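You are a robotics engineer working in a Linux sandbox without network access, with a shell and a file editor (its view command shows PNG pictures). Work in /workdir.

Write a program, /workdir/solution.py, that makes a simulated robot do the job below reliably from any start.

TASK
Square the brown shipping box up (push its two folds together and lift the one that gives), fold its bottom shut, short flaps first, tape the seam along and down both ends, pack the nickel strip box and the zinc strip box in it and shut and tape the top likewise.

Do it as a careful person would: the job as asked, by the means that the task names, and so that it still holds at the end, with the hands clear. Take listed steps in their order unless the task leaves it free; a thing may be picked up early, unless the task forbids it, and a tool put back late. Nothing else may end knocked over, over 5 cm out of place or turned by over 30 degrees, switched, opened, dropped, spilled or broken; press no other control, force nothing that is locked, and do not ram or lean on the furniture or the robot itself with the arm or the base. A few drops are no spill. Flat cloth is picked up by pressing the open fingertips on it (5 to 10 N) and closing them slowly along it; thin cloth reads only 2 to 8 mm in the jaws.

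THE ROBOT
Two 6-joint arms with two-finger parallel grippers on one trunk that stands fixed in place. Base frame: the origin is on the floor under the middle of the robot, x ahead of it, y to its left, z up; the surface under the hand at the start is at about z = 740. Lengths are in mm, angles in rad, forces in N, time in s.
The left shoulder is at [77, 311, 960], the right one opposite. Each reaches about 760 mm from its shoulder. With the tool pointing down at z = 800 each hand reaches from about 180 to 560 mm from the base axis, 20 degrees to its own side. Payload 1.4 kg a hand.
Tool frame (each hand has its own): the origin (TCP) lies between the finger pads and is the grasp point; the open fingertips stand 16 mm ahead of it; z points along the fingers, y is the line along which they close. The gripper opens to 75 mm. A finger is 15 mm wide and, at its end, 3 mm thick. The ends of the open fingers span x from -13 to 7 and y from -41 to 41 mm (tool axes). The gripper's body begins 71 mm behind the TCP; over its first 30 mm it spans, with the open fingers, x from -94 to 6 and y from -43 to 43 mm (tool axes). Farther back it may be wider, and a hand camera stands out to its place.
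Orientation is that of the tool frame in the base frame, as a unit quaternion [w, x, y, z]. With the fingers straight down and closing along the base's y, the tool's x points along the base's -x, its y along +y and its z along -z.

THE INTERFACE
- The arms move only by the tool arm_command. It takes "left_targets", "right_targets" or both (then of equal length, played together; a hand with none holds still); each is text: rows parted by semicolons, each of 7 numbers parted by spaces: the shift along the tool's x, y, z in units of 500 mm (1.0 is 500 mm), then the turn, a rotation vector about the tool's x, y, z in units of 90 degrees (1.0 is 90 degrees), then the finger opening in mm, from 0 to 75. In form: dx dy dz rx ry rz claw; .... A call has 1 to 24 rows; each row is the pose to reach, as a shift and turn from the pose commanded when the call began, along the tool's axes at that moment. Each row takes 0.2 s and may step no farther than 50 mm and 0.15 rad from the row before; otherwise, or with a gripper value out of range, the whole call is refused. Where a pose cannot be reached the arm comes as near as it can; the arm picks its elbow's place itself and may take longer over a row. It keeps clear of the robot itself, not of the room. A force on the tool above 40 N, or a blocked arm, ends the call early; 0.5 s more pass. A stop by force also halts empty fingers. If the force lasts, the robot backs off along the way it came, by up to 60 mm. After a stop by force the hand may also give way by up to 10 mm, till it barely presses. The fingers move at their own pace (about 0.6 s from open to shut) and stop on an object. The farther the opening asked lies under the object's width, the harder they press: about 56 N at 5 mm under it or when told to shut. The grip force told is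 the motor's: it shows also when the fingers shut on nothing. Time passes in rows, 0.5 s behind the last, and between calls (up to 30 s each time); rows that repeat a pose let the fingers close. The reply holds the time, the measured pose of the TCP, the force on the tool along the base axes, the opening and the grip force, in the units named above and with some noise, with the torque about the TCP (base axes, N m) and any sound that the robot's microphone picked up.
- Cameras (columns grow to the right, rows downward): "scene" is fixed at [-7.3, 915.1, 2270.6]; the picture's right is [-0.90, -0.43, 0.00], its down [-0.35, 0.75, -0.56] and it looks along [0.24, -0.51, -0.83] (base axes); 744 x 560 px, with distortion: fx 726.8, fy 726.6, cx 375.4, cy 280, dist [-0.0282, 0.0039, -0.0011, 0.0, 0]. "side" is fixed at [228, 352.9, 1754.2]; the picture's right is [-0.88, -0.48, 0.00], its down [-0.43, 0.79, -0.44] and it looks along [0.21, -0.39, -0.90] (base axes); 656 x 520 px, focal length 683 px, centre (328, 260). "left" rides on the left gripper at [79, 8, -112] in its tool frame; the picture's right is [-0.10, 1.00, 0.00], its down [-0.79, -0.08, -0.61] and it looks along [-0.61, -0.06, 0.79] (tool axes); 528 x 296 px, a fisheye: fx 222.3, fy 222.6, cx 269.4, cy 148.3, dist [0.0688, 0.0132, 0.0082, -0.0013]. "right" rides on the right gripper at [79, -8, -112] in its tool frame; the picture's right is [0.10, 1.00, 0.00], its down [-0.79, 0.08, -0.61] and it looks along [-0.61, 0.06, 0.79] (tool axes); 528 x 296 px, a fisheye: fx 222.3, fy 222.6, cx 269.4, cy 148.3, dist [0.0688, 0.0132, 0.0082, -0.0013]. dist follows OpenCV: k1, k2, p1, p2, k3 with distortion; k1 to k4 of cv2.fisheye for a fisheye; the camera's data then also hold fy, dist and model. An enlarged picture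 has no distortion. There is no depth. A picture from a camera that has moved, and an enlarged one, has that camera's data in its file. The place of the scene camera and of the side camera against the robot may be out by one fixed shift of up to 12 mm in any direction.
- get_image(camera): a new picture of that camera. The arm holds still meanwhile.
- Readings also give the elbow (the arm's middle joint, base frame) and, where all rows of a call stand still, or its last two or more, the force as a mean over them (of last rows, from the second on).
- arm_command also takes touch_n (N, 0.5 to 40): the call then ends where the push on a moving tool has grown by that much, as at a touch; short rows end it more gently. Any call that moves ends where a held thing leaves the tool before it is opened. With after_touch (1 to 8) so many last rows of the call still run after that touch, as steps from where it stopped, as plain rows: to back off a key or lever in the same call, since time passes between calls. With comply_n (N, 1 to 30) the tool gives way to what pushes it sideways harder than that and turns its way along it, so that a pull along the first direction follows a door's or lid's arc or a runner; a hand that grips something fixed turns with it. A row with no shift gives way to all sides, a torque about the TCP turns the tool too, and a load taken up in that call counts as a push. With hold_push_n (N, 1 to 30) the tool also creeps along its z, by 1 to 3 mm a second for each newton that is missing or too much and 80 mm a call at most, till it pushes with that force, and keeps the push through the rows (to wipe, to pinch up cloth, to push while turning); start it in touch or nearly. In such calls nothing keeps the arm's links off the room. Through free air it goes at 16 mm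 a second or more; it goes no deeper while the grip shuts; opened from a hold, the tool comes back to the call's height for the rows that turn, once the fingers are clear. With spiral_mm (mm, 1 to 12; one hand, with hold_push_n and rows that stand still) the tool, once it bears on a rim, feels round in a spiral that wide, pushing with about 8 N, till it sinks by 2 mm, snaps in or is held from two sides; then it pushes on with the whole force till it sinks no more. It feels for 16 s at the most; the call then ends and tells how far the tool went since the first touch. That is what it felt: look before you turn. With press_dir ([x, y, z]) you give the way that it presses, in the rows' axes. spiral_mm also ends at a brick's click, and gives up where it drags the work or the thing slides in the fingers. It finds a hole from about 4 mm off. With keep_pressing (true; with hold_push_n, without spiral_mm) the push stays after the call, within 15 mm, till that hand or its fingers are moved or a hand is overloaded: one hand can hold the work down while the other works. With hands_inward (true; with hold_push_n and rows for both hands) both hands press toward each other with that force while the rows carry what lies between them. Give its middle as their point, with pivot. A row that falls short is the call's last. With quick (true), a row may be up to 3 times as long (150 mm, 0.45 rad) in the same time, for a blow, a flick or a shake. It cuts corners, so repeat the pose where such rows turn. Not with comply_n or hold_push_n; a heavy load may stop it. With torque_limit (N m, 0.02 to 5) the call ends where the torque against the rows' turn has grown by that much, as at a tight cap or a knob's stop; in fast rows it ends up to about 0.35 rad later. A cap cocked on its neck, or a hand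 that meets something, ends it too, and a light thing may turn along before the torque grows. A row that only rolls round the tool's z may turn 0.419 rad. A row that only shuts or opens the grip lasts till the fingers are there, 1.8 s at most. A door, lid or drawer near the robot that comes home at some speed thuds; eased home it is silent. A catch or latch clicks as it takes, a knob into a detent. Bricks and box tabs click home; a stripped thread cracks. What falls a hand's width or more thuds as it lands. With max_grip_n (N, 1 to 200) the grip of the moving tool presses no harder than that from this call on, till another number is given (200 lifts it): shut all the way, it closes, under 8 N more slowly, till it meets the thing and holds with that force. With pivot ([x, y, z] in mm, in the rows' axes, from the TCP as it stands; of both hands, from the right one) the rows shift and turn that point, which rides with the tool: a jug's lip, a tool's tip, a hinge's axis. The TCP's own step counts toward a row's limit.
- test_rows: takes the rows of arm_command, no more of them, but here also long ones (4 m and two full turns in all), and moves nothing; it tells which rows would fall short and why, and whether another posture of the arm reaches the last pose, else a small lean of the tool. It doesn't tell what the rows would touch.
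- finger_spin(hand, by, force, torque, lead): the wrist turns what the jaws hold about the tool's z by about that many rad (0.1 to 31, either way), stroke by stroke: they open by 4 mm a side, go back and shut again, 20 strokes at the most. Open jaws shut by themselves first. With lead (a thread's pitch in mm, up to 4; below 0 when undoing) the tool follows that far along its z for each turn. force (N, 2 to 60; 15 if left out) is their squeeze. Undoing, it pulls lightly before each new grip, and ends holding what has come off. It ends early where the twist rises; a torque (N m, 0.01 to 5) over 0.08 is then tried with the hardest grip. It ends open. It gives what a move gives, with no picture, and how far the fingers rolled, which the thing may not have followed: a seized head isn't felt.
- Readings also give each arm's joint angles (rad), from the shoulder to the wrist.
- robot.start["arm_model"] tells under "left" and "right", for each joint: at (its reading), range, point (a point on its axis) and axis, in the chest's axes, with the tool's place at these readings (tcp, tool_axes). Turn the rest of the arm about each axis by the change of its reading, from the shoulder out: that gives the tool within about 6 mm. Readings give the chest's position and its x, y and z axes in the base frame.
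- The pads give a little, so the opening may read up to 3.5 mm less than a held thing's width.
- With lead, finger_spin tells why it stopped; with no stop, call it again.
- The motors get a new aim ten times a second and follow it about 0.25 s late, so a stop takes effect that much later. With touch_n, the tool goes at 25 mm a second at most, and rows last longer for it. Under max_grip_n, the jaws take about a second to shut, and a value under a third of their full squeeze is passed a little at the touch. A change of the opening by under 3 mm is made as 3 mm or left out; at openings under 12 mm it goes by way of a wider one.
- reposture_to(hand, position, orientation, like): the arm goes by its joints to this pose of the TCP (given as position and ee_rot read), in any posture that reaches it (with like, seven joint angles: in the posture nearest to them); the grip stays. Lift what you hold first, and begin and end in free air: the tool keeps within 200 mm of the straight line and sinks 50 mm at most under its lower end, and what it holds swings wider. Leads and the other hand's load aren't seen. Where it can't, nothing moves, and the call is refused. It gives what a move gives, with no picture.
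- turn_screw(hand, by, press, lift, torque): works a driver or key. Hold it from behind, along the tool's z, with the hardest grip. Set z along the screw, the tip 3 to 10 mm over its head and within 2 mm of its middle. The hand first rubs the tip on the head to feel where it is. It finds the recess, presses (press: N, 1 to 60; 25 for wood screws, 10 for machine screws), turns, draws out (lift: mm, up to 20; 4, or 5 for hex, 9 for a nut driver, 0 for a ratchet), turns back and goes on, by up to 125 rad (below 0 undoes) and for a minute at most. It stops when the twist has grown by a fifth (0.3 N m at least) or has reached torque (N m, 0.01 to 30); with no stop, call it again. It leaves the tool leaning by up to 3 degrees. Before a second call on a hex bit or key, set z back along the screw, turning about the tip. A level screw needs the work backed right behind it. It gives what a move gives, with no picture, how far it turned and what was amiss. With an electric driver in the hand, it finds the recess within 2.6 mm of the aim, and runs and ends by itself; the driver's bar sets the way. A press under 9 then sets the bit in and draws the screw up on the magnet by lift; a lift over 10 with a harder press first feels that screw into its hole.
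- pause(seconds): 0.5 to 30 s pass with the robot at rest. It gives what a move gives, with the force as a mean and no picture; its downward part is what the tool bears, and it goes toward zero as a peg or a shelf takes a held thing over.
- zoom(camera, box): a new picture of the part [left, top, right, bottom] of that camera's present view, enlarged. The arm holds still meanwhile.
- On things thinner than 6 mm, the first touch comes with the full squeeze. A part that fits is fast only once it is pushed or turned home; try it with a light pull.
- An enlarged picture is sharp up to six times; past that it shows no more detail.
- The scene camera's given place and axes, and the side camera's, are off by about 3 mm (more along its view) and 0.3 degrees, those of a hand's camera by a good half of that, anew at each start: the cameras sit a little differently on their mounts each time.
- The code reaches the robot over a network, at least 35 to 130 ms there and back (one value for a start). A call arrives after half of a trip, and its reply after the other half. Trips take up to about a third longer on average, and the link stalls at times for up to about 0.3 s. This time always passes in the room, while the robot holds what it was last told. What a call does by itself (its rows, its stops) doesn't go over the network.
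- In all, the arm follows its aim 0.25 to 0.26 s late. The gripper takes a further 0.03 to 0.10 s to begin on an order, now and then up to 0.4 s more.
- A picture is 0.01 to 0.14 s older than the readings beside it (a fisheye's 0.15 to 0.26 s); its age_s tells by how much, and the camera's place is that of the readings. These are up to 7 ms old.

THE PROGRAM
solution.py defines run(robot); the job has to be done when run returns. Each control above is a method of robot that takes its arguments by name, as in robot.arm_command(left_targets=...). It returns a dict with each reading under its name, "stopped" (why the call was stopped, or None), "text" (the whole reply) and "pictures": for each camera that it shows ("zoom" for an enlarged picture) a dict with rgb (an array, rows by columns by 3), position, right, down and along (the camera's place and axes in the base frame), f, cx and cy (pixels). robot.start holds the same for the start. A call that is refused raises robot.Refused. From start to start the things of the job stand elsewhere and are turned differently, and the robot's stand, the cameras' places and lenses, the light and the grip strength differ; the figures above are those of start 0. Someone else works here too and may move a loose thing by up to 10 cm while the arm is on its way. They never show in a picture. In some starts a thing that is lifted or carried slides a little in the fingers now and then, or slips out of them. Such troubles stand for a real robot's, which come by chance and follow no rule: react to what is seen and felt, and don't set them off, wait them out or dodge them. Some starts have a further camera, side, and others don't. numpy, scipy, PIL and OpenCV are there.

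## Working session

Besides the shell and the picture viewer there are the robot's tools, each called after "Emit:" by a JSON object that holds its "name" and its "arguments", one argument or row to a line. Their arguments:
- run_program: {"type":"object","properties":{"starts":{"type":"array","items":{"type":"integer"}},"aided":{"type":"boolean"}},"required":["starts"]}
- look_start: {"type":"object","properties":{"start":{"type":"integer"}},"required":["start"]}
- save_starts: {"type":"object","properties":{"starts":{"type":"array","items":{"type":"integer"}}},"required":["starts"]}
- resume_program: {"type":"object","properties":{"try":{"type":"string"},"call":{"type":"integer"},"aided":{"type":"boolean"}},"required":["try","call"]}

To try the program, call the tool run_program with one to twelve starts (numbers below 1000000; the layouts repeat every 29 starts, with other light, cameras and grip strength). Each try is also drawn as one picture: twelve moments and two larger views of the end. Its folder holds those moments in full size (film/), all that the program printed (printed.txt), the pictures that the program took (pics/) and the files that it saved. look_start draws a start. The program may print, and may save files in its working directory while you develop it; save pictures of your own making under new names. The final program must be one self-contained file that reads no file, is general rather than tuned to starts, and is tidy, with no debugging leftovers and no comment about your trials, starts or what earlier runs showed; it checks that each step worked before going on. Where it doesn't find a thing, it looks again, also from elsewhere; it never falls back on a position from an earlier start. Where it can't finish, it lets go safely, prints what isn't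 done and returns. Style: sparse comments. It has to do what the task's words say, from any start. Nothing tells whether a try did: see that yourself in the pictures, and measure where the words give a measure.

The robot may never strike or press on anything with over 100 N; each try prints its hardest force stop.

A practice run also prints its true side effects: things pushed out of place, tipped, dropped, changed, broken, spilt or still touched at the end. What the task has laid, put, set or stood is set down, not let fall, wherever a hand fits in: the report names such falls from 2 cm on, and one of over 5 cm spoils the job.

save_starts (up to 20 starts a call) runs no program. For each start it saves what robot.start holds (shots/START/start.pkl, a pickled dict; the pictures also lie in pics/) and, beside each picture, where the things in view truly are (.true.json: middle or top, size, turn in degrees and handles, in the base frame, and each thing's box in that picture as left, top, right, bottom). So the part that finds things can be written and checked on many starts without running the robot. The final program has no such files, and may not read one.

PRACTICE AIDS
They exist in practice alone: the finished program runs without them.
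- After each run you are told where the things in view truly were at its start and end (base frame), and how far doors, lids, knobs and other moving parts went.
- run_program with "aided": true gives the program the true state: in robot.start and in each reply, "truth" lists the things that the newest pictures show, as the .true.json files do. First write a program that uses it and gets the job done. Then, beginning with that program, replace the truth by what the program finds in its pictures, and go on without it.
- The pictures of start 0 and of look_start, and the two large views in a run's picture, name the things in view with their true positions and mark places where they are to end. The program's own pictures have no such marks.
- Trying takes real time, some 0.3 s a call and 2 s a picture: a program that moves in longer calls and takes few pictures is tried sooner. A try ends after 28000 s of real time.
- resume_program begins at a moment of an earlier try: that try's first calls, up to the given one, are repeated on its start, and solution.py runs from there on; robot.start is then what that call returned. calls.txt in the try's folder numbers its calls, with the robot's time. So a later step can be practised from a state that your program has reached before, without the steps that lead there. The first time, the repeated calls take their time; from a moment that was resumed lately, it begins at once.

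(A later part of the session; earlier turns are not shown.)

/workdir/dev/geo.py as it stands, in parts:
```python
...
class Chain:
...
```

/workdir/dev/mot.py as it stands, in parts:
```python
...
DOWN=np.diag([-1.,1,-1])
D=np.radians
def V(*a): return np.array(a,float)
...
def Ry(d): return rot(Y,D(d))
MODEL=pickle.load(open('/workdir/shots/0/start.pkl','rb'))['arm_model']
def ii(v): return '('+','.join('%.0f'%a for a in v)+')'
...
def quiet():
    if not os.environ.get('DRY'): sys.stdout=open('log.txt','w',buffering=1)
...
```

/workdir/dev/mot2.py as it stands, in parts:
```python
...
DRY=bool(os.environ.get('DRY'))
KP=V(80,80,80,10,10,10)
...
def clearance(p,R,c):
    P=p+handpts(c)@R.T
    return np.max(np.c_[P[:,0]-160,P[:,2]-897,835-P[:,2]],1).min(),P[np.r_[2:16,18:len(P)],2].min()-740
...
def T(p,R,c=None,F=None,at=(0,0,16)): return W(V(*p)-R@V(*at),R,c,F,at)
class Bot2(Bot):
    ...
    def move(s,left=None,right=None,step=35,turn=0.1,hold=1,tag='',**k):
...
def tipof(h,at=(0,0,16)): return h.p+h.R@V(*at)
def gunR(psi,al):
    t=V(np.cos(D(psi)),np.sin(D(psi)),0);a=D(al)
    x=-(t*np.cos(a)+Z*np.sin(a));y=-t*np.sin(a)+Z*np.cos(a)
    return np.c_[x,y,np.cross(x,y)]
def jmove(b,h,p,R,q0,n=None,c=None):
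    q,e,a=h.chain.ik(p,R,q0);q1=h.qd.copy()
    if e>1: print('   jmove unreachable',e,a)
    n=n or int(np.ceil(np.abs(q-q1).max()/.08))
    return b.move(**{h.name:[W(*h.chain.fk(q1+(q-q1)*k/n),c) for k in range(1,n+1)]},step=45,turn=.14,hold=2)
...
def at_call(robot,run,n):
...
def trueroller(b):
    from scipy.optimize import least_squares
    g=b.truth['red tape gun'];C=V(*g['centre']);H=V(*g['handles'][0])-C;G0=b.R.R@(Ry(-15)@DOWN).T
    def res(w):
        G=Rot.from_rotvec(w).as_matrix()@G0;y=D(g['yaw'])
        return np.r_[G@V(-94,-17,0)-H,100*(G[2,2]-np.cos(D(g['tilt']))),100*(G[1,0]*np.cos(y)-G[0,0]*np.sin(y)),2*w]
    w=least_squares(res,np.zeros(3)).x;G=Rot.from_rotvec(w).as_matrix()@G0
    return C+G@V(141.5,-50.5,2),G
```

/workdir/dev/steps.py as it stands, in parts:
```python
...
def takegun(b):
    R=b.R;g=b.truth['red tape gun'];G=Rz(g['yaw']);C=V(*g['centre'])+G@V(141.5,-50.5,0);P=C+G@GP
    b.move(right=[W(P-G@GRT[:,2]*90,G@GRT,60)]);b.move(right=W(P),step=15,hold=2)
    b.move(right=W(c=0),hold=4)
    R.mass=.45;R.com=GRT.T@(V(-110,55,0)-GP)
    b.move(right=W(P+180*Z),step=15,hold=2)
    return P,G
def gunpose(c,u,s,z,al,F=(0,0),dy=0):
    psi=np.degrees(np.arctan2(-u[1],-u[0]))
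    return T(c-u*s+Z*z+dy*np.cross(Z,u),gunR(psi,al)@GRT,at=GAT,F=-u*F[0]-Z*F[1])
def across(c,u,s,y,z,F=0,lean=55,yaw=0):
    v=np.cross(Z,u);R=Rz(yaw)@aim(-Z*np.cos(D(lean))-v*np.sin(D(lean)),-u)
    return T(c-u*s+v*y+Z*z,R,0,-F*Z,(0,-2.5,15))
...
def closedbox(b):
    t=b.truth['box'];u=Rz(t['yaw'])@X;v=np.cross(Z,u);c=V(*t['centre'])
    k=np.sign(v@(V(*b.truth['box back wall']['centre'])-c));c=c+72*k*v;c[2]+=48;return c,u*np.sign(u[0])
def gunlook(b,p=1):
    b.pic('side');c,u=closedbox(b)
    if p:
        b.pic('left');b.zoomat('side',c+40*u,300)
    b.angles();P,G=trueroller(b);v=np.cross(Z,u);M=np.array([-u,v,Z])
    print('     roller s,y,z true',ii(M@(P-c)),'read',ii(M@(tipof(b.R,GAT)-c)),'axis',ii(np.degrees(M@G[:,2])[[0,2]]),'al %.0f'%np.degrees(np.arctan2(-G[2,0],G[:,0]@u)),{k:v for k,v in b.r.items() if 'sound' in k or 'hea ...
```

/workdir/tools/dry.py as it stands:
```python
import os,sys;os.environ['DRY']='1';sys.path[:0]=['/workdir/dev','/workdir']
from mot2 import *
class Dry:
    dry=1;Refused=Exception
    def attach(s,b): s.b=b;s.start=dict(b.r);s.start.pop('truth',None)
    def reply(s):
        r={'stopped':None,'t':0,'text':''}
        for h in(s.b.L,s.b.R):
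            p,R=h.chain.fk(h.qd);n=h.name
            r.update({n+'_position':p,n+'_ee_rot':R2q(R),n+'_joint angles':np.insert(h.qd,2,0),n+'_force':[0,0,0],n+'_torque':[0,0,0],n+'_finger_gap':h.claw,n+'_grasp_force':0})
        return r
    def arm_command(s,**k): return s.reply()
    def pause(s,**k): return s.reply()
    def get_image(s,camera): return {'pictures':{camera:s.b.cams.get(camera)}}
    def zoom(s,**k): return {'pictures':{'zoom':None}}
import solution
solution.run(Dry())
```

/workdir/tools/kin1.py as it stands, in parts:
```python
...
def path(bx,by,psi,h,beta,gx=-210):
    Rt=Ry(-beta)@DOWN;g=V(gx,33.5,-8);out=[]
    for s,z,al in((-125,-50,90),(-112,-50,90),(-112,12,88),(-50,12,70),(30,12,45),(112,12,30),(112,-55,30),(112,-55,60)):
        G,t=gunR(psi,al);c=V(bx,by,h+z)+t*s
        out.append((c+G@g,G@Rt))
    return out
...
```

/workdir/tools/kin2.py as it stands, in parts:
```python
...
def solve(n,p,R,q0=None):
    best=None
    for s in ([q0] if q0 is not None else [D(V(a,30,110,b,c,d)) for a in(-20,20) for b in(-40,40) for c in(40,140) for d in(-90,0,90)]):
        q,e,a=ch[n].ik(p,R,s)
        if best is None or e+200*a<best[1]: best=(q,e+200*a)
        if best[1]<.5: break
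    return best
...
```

View /workdir/view/b.png

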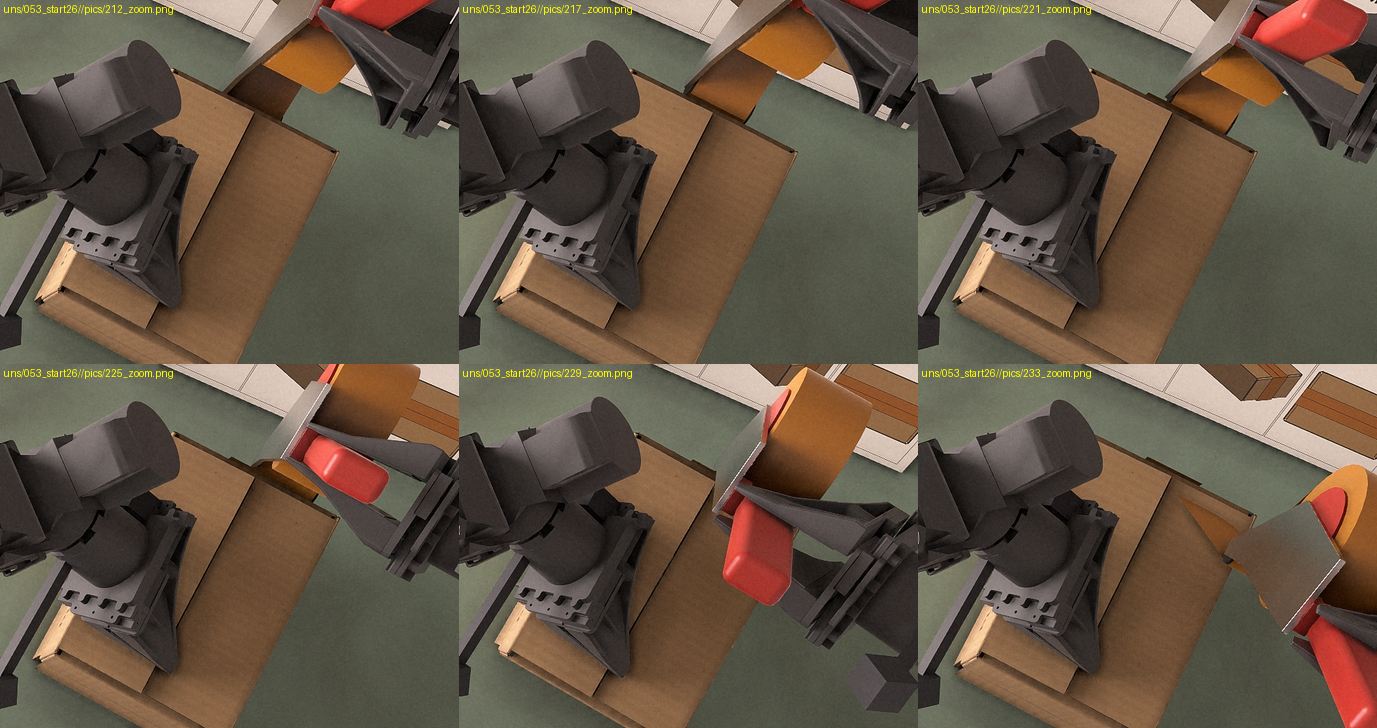

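```bash
cd /workdir; cat > tools/kin5.py <<'E'
import sys;sys.path.insert(0,'/workdir/dev')
from mot2 import *
ch=Chain(MODEL['right'])
def one(c,psi,beta,s,z,al,q,gx=-190):
    Rt=Ry(-beta)@DOWN;t=V(np.cos(D(psi)),np.sin(D(psi)),0);G=gunR(psi,al);P=c+z*Z+t*s;p=P+G@V(gx,33.5,-8);R=G@Rt
    q,e,a=ch.ik(p,R,q,30)
    if e>1 or a>.01: return -e-a*100,q
    return min(np.degrees(np.minimum(q-ch.lo,ch.hi-q)).min(),np.degrees(q[2])-20,clearance(p,R,22)[0]/2),q
def test(c,psi,beta):
    q=D(V(0,50,50,70,30,90));out=[];Q=[]
    for s,z,al in((-120,-50,80),(-112,15,70),(-50,12,60),(30,12,50),(112,14,40),(116,-30,38),(116,-68,38),(116,-68,55)):
        m,q=one(c,psi,beta,s,z,al,q);out.append(m);Q.append(np.degrees(q))
    return np.array(out),np.array(Q)
if __name__=='__main__':
  np.set_printoptions(precision=0)
  for h in(904,833):
    res=[]
    for by in(-200,-160,-120,-80,-40,0):
      r=[(min(m),by,psi,beta,m) for psi in range(150,201,10) for beta in(5,15,25,35,45) for m in[test(V(395,by,h),psi,beta)[0]]]
      r.sort(key=lambda t:-t[0])
      for t in r[:2]: print(h,'%.0f'%t[0],*t[1:])
E
time python3 tools/kin5.py
```

```text
904 1 -200 170 5 [3. 3. 3. 2. 1. 1. 1. 2.]
904 0 -200 170 25 [23. 23. 23. 22. 17.  7.  0. 14.]
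904 8 -160 180 35 [17. 22. 32. 30. 22. 17.  8. 21.]
904 8 -160 180 15 [13. 12. 11. 10.  8.  8.  8. 10.]
904 5 -120 190 35 [ 5. 14. 30. 27. 14. 19. 11. 26.]
904 4 -120 190 25 [ 4. 12. 20. 18.  6. 14. 12. 18.]
904 3 -80 190 35 [14. 22. 27. 26. 24. 12.  3. 20.]
904 3 -80 190 45 [ 9. 19. 24. 22. 17.  9.  3. 19.]
904 3 -40 190 45 [12. 18. 17. 13.  4.  3.  3.  6.]
904 0 -40 190 35 [19. 19. 17. 15.  9.  8.  0.  9.]
904 0 0 190 35 [12. 12. 10.  7.  2.  2.  1.  0.]
904 -4 0 200 15 [-4. 13. 13. 13. 14. 12.  6. 14.]
833 -2 -200 170 5 [ 3.  3.  3.  2.  1. -2. -2. -1.]
833 -12 -200 180 35 [ 22.  28.  29.  25.  -3.  -1. -12.   8.]
833 -7 -160 190 25 [ 7. 13. 19. 17.  0.  3. -7. 12.]
833 -8 -160 180 5 [ 3.  3.  2.  2.  5. -4. -8.  5.]
833 -1 -120 200 35 [ 0. 11. 28. 24.  4.  7. -1. 16.]
833 -3 -120 200 45 [ 5. 16. 37. 32.  8.  9. -3. 17.]
833 -1 -80 200 35 [ 6. 20. 29. 25. 20.  7. -1. 16.]
833 -2 -80 200 25 [ 0. 14. 20. 17. 16.  7. -2. 17.]
833 -2 -40 200 25 [10. 22. 21. 19. 15.  7. -2. 17.]
833 -5 -40 200 15 [-3. 12. 11. 10.  8.  7. -5. 10.]
833 -5 0 200 15 [11. 13. 13. 13. 10.  3. -5. 14.]
833 -5 0 200 5 [ 3.  3.  3.  4.  4.  4. -5.  4.]
real	0m6.115s
user	0m6.159s
sys	0m0.060s
```

```bash
cd /workdir; cat >> dev/steps.py <<'E'
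def actual(h):
    _,_,A,P=h.chain.fk(h.qd,True);J=np.cross(A,h.gp+h.gR@h.at-P)
    C=J.T@(J/KP[:,None])/1000
    return h.F-np.linalg.solve(C,tipof(h,h.at)-h.gp-h.gR@h.at)
class Gun:
    def __init__(s,b,c,u): s.b,s.c,s.u=b,c,u;s.v=np.cross(Z,u);s.M=np.array([-u,s.v,Z]);s.dF=np.zeros(3)
    def pos(s): return s.M@(tipof(s.b.R,GAT)-s.c)
    def go(s,x,z,al,ang=None,Fn=4,pull=3,y=0,gain=.7,hold=1):
        R=s.b.R;w=gunpose(s.c,s.u,x,z,al,dy=y)
        if ang is None: w['F']=np.zeros(3);s.dF[:]=0
        else:
            n=-s.u*np.cos(D(ang))-Z*np.sin(D(ang));t=Z*np.cos(D(ang))-s.u*np.sin(D(ang))
            w['F']=n*Fn+t*(pull+s.dF[0])+s.v*s.dF[1]
        v,s.b.verbose=s.b.verbose,False;r=s.b.move(right=w,step=7,hold=hold);s.b.verbose=v
        F=actual(R)
        if ang is not None:
            s.dF[:2]=np.clip(s.dF[:2]+gain*V((F-R.F)@t,(F-R.F)@s.v),-4,4)
        print(s.b.n,'goal',ii((x,y,z)),'at',ii(s.pos()),'F',(s.M@F).round(1),'dF',s.dF[:2].round(1),r.get('heard') or '',r['stopped'] or '',[v[:70] for k,v in r.items() if 'reach' in k] or '')
E
sed -i 's/^BETA=15/BETA=35/' dev/steps.py; sed -i 's/G0=b.R.R@(Ry(-15)@DOWN).T/G0=b.R.R@(Ry(-35)@DOWN).T/' dev/mot2.py
cat > solution.py <<'E'
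import sys;sys.path.insert(0,'/workdir/dev')
from steps import *
def run(robot):
    quiet();b=at_call(robot,53,157);L,R=b.L,b.R
    takegun(b)
    c,u=closedbox(b);print(c,u)
    w=gunpose(c,u,-140,20,80);jmove(b,R,w['p'],w['R'],D(V(0,40,60,70,30,90)))
    g=Gun(b,c,u)
    def look():
        if not DRY: gunlook(b)
    g.go(-135,-55,85);g.go(-118,-55,85);g.go(-116,-55,85,0,5,0,hold=3)
    for z in(-40,-25,-10,0): g.go(-116,z,83,0)
    for a in(30,60,90): g.go(-104-12*np.cos(D(a)),12*np.sin(D(a))+2,80-a/9,a,3)
    look()
    for x in range(-90,-9,20): g.go(x,12,70-(x+104)*.15,90,5)
    look()
    b.move(left=[across(c,u,70,-9,0,0),across(c,u,70,5,25),across(c,u,10,52,20),across(c,u,0,52,2),across(c,u,0,52,0,12)],step=12,hold=2);look()
    for x in(10,30,50,70,90,104): g.go(x,12,70-(x+104)*.15,90,5)
    for a in(120,150,180): g.go(104-12*np.cos(D(a)),12*np.sin(D(a)),38,a,3)
    look()
    for z in(-15,-30,-45,-60): g.go(116,z,38,180)
    look()
    for al in(45,52,59,66): g.go(116,-60,al,180,pull=2,gain=0)
    look()
    g.go(135,-50,60);g.go(140,30,60);look()
E
python3 tools/dry.py | grep -E '!|rror'
```

```text
  ! 158 CLEARANCE right x2 15 (286,-514,835) (-15,117)
  ! 159 CLEARANCE right x5 19 (303,-513,810) (-19,93)
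  ! 190 CLIPPED right x1 1 (151,-113,1035) (41,-89,162,32,80,116)
  ! 191 CLIPPED right x3 2 (151,-113,1020) (38,-90,164,31,76,113)
  ! 191 UNREACHABLE right x1 3 (151,-113,1020) 0.01 (39,-88,164,37,73,116)
  ! 192 UNREACHABLE right x3 6 (151,-113,1005) 0.03 (37,-88,166,35,70,114)
  ! 192 CLIPPED right x3 2 (151,-113,1005) (36,-90,167,29,74,111)
  ! 193 UNREACHABLE right x3 9 (151,-113,990) 0.04 (35,-88,169,34,68,113)
  ! 193 CLIPPED right x3 2 (151,-113,990) (33,-90,169,26,74,109)
  ! 194 UNREACHABLE right x1 5 (156,-114,994) 0.03 (33,-88,169,34,66,114)
  ! 194 CLIPPED right x2 2 (160,-114,998) (30,-90,165,27,72,112)
```

```bash
cd /workdir; cat solution.py; echo ------; cat dev/mot2.py
```

```text
import sys;sys.path.insert(0,'/workdir/dev')
from steps import *
def run(robot):
    quiet();b=at_call(robot,53,157);L,R=b.L,b.R
    takegun(b)
    c,u=closedbox(b);print(c,u)
    w=gunpose(c,u,-140,20,80);jmove(b,R,w['p'],w['R'],D(V(0,40,60,70,30,90)))
    g=Gun(b,c,u)
    def look():
        if not DRY: gunlook(b)
    g.go(-135,-55,85);g.go(-118,-55,85);g.go(-116,-55,85,0,5,0,hold=3)
    for z in(-40,-25,-10,0): g.go(-116,z,83,0)
    for a in(30,60,90): g.go(-104-12*np.cos(D(a)),12*np.sin(D(a))+2,80-a/9,a,3)
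    look()
    for x in range(-90,-9,20): g.go(x,12,70-(x+104)*.15,90,5)
    look()
    b.move(left=[across(c,u,70,-9,0,0),across(c,u,70,5,25),across(c,u,10,52,20),across(c,u,0,52,2),across(c,u,0,52,0,12)],step=12,hold=2);look()
    for x in(10,30,50,70,90,104): g.go(x,12,70-(x+104)*.15,90,5)
    for a in(120,150,180): g.go(104-12*np.cos(D(a)),12*np.sin(D(a)),38,a,3)
    look()
    for z in(-15,-30,-45,-60): g.go(116,z,38,180)
    look()
    for al in(45,52,59,66): g.go(116,-60,al,180,pull=2,gain=0)
    look()
    g.go(135,-50,60);g.go(140,30,60);look()
------
from mot import *
DRY=bool(os.environ.get('DRY'))
KP=V(80,80,80,10,10,10)
FRIC=D(V(.35,1.2,1.2,1.0,.9,.9))
def handpts(c):
    g=c/2;P=[]
    for sg in(-1,1):
        P+=[(x,sg*(g+w),z) for x,z,w in((6,15,3),(-8,15,3),(6,-32,19),(-55,-32,19),(-95,-52,20),(6,-60,25))]
        P+=[(x,sg*max(43,g+25),z) for x in(-95,-45,6) for z in(-60,-90)]
        P+=[(x,sg*22,z) for x in(65,100) for z in(-100,-138)]
    P+=[(-44+40*np.cos(a),40*np.sin(a),z) for a in np.arange(8)*np.pi/4 for z in(-120,-160,-205)]
    return np.array(P,float)
def clearance(p,R,c):
    P=p+handpts(c)@R.T
    return np.max(np.c_[P[:,0]-160,P[:,2]-897,835-P[:,2]],1).min(),P[np.r_[2:16,18:len(P)],2].min()-740
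WARN={}
def warn(k,v,*a):
    n,w,t=WARN.get(k,(0,-1e9,''));WARN[k]=(n+1,)+((v,a) if v>w else (w,t))
def flush(n):
    for k,(m,v,a) in WARN.items(): print('  !',n,k,'x%d %.0f'%(m,v),*a)
    WARN.clear()
class Arm:
    def __init__(s,name,r):
        s.name=name;s.chain=Chain(MODEL[name]);s.read(r);s.claw=75. if s.gap>70 else float(s.gap)
        if s.grip>5: s.claw=0.
        s.mass=0;s.com=V(0,0,0);s.sync()
    read=Hand.read
    def sync(s):
        s.cp,s.cR=s.p.copy(),s.R.copy();s.gp,s.gR=s.p.copy(),s.R.copy();s.qd=s.q.copy();s.lead=np.zeros(6);s.F=np.zeros(3);s.at=V(0,0,16)
    def command(s,p,R,F,at):
        q,e,a=s.chain.ik(p,R,s.qd)
        if e>2 or a>.02: warn('UNREACHABLE '+s.name,e,ii(p),'%.2f'%a,ii(np.degrees(q)))
        cl=clearance(p,R,s.claw)
        if cl[0]<8 or cl[1]<3: warn('CLEARANCE '+s.name,-min(cl),ii(p),ii(cl))
        s.lead=np.clip(s.lead+(q-s.qd)/.004,-1,1);s.qd=q
        _,_,A,P=s.chain.fk(q,True)
        tau=np.cross(A,p+R@at-P)@F/1000+np.cross(A,p+R@s.com-P)@(Z*9.81*s.mass)/1000
        qc=q+s.lead*FRIC+tau/KP
        ov=np.degrees(np.maximum(s.chain.lo-qc,qc-s.chain.hi).max())
        if ov>0: warn('CLIPPED '+s.name,ov,ii(p),ii(np.degrees(qc)))
        return s.chain.fk(np.clip(qc,s.chain.lo+.005,s.chain.hi-.005))
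    def __str__(s):
        return f"{s.name[0]} p{ii(s.p)} e{ii(s.p-s.gp)} eR{ii(np.degrees(rv(s.R@s.gR.T)))} f{ii(s.f)} gap{s.gap:.0f} q{ii(np.degrees(s.q))}"
def W(p=None,R=None,c=None,F=None,at=None): return dict(p=p,R=R,c=c,F=F,at=at)
def T(p,R,c=None,F=None,at=(0,0,16)): return W(V(*p)-R@V(*at),R,c,F,at)
class Bot2(Bot):
    def __init__(s,robot):
        s.robot=robot;s.r=robot.start;s.L=Arm('left',s.r);s.R=Arm('right',s.r);s.truth={};s.n=0;s.take(s.r);s.verbose=True;s.cams=dict(s.r.get('pictures',{}))
    def repost(s,h,p,R,q=None):
        k={} if q is None else {'like':[float(v) for v in np.insert(q,2,0)]}
        r=s.call('reposture_to',hand=h.name,position=[float(v) for v in p],orientation=[float(v) for v in R2q(R)],**k)
        h.sync();h.cp=V(*p);h.cR=R.copy();h.gp=V(*p);h.gR=R.copy();h.qd=h.chain.ik(h.gp,R,h.q)[0]
        print(s.n,'repost',r['stopped'] or '',h)
    def move(s,left=None,right=None,step=35,turn=0.1,hold=1,tag='',**k):
        paths={h:(w if isinstance(w,list) else [w]) for h,w in((s.L,left),(s.R,right)) if w is not None}
        m=max(len(w) for w in paths.values());rows={h:[] for h in paths}
        for i in range(m):
            nx={};n=1
            for h,w in paths.items():
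                t=w[min(i,len(w)-1)]
                g=lambda k,d:d if t[k] is None else np.array(t[k],float)
                nx[h]=(g('p',h.gp),g('R',h.gR),float(g('c',h.claw)),g('F',h.F),g('at',h.at))
                n=max(n,*np.ceil([np.linalg.norm(nx[h][0]-h.gp)/step-1e-6,np.linalg.norm(rv(nx[h][1]@h.gR.T))/turn-1e-6,np.linalg.norm(nx[h][3]-h.F)/2.5-1e-6]).astype(int))
            for h in paths:
                p,R,c,F,at=nx[h];w=rv(R@h.gR.T);a0=h.gp+h.gR@at;a1=p+R@at
                for j in range(1,n+1):
                    u=j/n;Ru=Rot.from_rotvec(w*u).as_matrix()@h.gR
                    rows[h].append(h.command(a0+(a1-a0)*u-Ru@at,Ru,h.F+(F-h.F)*u,at)+(c,))
                h.gp,h.gR,h.claw,h.F,h.at=nx[h]
        flush(s.n+1)
        out={h:[] for h in rows};last={h:(h.cp,h.cR) for h in rows}
        for i in range(len(next(iter(rows.values())))):
            n=max(int(np.ceil(max(np.linalg.norm(rows[h][i][0]-last[h][0])/48,np.linalg.norm(rv(rows[h][i][1]@last[h][1].T))/.145,1e-6))) for h in rows)
            for h in rows:
                p,R,c=rows[h][i];p0,R0=last[h];w=rv(R@R0.T)
                out[h]+=[(p0+(p-p0)*j/n,Rot.from_rotvec(w*j/n).as_matrix()@R0,c) for j in range(1,n+1)];last[h]=(p,R)
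        rows={h:v+[v[-1]]*hold for h,v in out.items()}
        N=len(next(iter(rows.values())));per=int(np.ceil(N/np.ceil(N/24)))
        for i in range(0,N,per):
            a={}
            for h in rows:
                a[h.name+'_targets']='; '.join(' '.join('%.5f'%v for v in np.r_[h.cR.T@(p-h.cp)/500,rv(h.cR.T@R)/(np.pi/2),c]) for p,R,c in rows[h][i:i+per])
            r=s.call('arm_command',**a,**k)
            for h in rows: h.cp,h.cR,_=rows[h][i:i+per][-1]
            ex={a:b for a,b in r.items() if not a.startswith(('left','right','chest','stop')) or 'reach' in a}
            ex={a:b for a,b in ex.items() if a not in('text','truth','pictures','t')}
            if s.verbose and (i+per>=N or ex or r['stopped']): print(s.n,tag,*[str(h) for h in rows],(r['stopped'] or ''),str(ex)[:250] if ex else '')
            if r['stopped']:
                for h in rows: h.sync()
                return r
        return r
def ticket():
    i=0
    while True:
        try: os.mkdir('/tmp/ticket/%d'%i);return i
        except FileExistsError: i+=1
def save(b,name):
    if DRY: return
    d={k:v for k,v in b.__dict__.items() if k!='robot'};pickle.dump(d,open('/workdir/ck_%s.pkl'%name,'wb'));print('CHECKPOINT',name,b.n)
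def restore(robot,name):
    b=Bot2.__new__(Bot2);b.__dict__=pickle.load(open('/workdir/ck_%s.pkl'%name,'rb'));b.robot=robot
    if DRY: robot.attach(b)
    b.take(robot.start);return b
def tipof(h,at=(0,0,16)): return h.p+h.R@V(*at)
def gunR(psi,al):
    t=V(np.cos(D(psi)),np.sin(D(psi)),0);a=D(al)
    x=-(t*np.cos(a)+Z*np.sin(a));y=-t*np.sin(a)+Z*np.cos(a)
    return np.c_[x,y,np.cross(x,y)]
def jmove(b,h,p,R,q0,n=None,c=None):
    q,e,a=h.chain.ik(p,R,q0);q1=h.qd.copy()
    if e>1: print('   jmove unreachable',e,a)
    n=n or int(np.ceil(np.abs(q-q1).max()/.08))
    return b.move(**{h.name:[W(*h.chain.fk(q1+(q-q1)*k/n),c) for k in range(1,n+1)]},step=45,turn=.14,hold=2)
def snap(b):
    if DRY: return
    d={k:v for k,v in b.__dict__.items() if k not in('robot','cams','r')};d['r']={k:v for k,v in b.r.items() if k not in('pictures','truth','arm_model','text')}
    d['cams']={k:{a:(np.broadcast_to(np.uint8(0),(1,1,3)) if a=='rgb' else w) for a,w in c.items()} for k,c in b.cams.items()}
    with open('states.pkl','ab') as f: pickle.dump(d,f)
def _wrap(f):
    def g(s,*a,**k):
        r=f(s,*a,**k);snap(s);return r
    return g
for _n in('move','pic','zoom','repost'): setattr(Bot2,_n,_wrap(getattr(Bot2,_n)))
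def at_call(robot,run,n):
    import glob
    f=open(glob.glob('/workdir/runs/%03d_*/states.pkl'%run)[0],'rb');d=None
    while True:
        try: e=pickle.load(f)
        except EOFError: break
        if e['n']<=n: d=e
    b=Bot2.__new__(Bot2);b.__dict__=d;b.robot=robot;b.n=n
    if DRY: robot.attach(b)
    b.take(robot.start);return b
def trueroller(b):
    from scipy.optimize import least_squares
    g=b.truth['red tape gun'];C=V(*g['centre']);H=V(*g['handles'][0])-C;G0=b.R.R@(Ry(-35)@DOWN).T
    def res(w):
        G=Rot.from_rotvec(w).as_matrix()@G0;y=D(g['yaw'])
        return np.r_[G@V(-94,-17,0)-H,100*(G[2,2]-np.cos(D(g['tilt']))),100*(G[1,0]*np.cos(y)-G[0,0]*np.sin(y)),2*w]
    w=least_squares(res,np.zeros(3)).x;G=Rot.from_rotvec(w).as_matrix()@G0
    return C+G@V(141.5,-50.5,2),G
```

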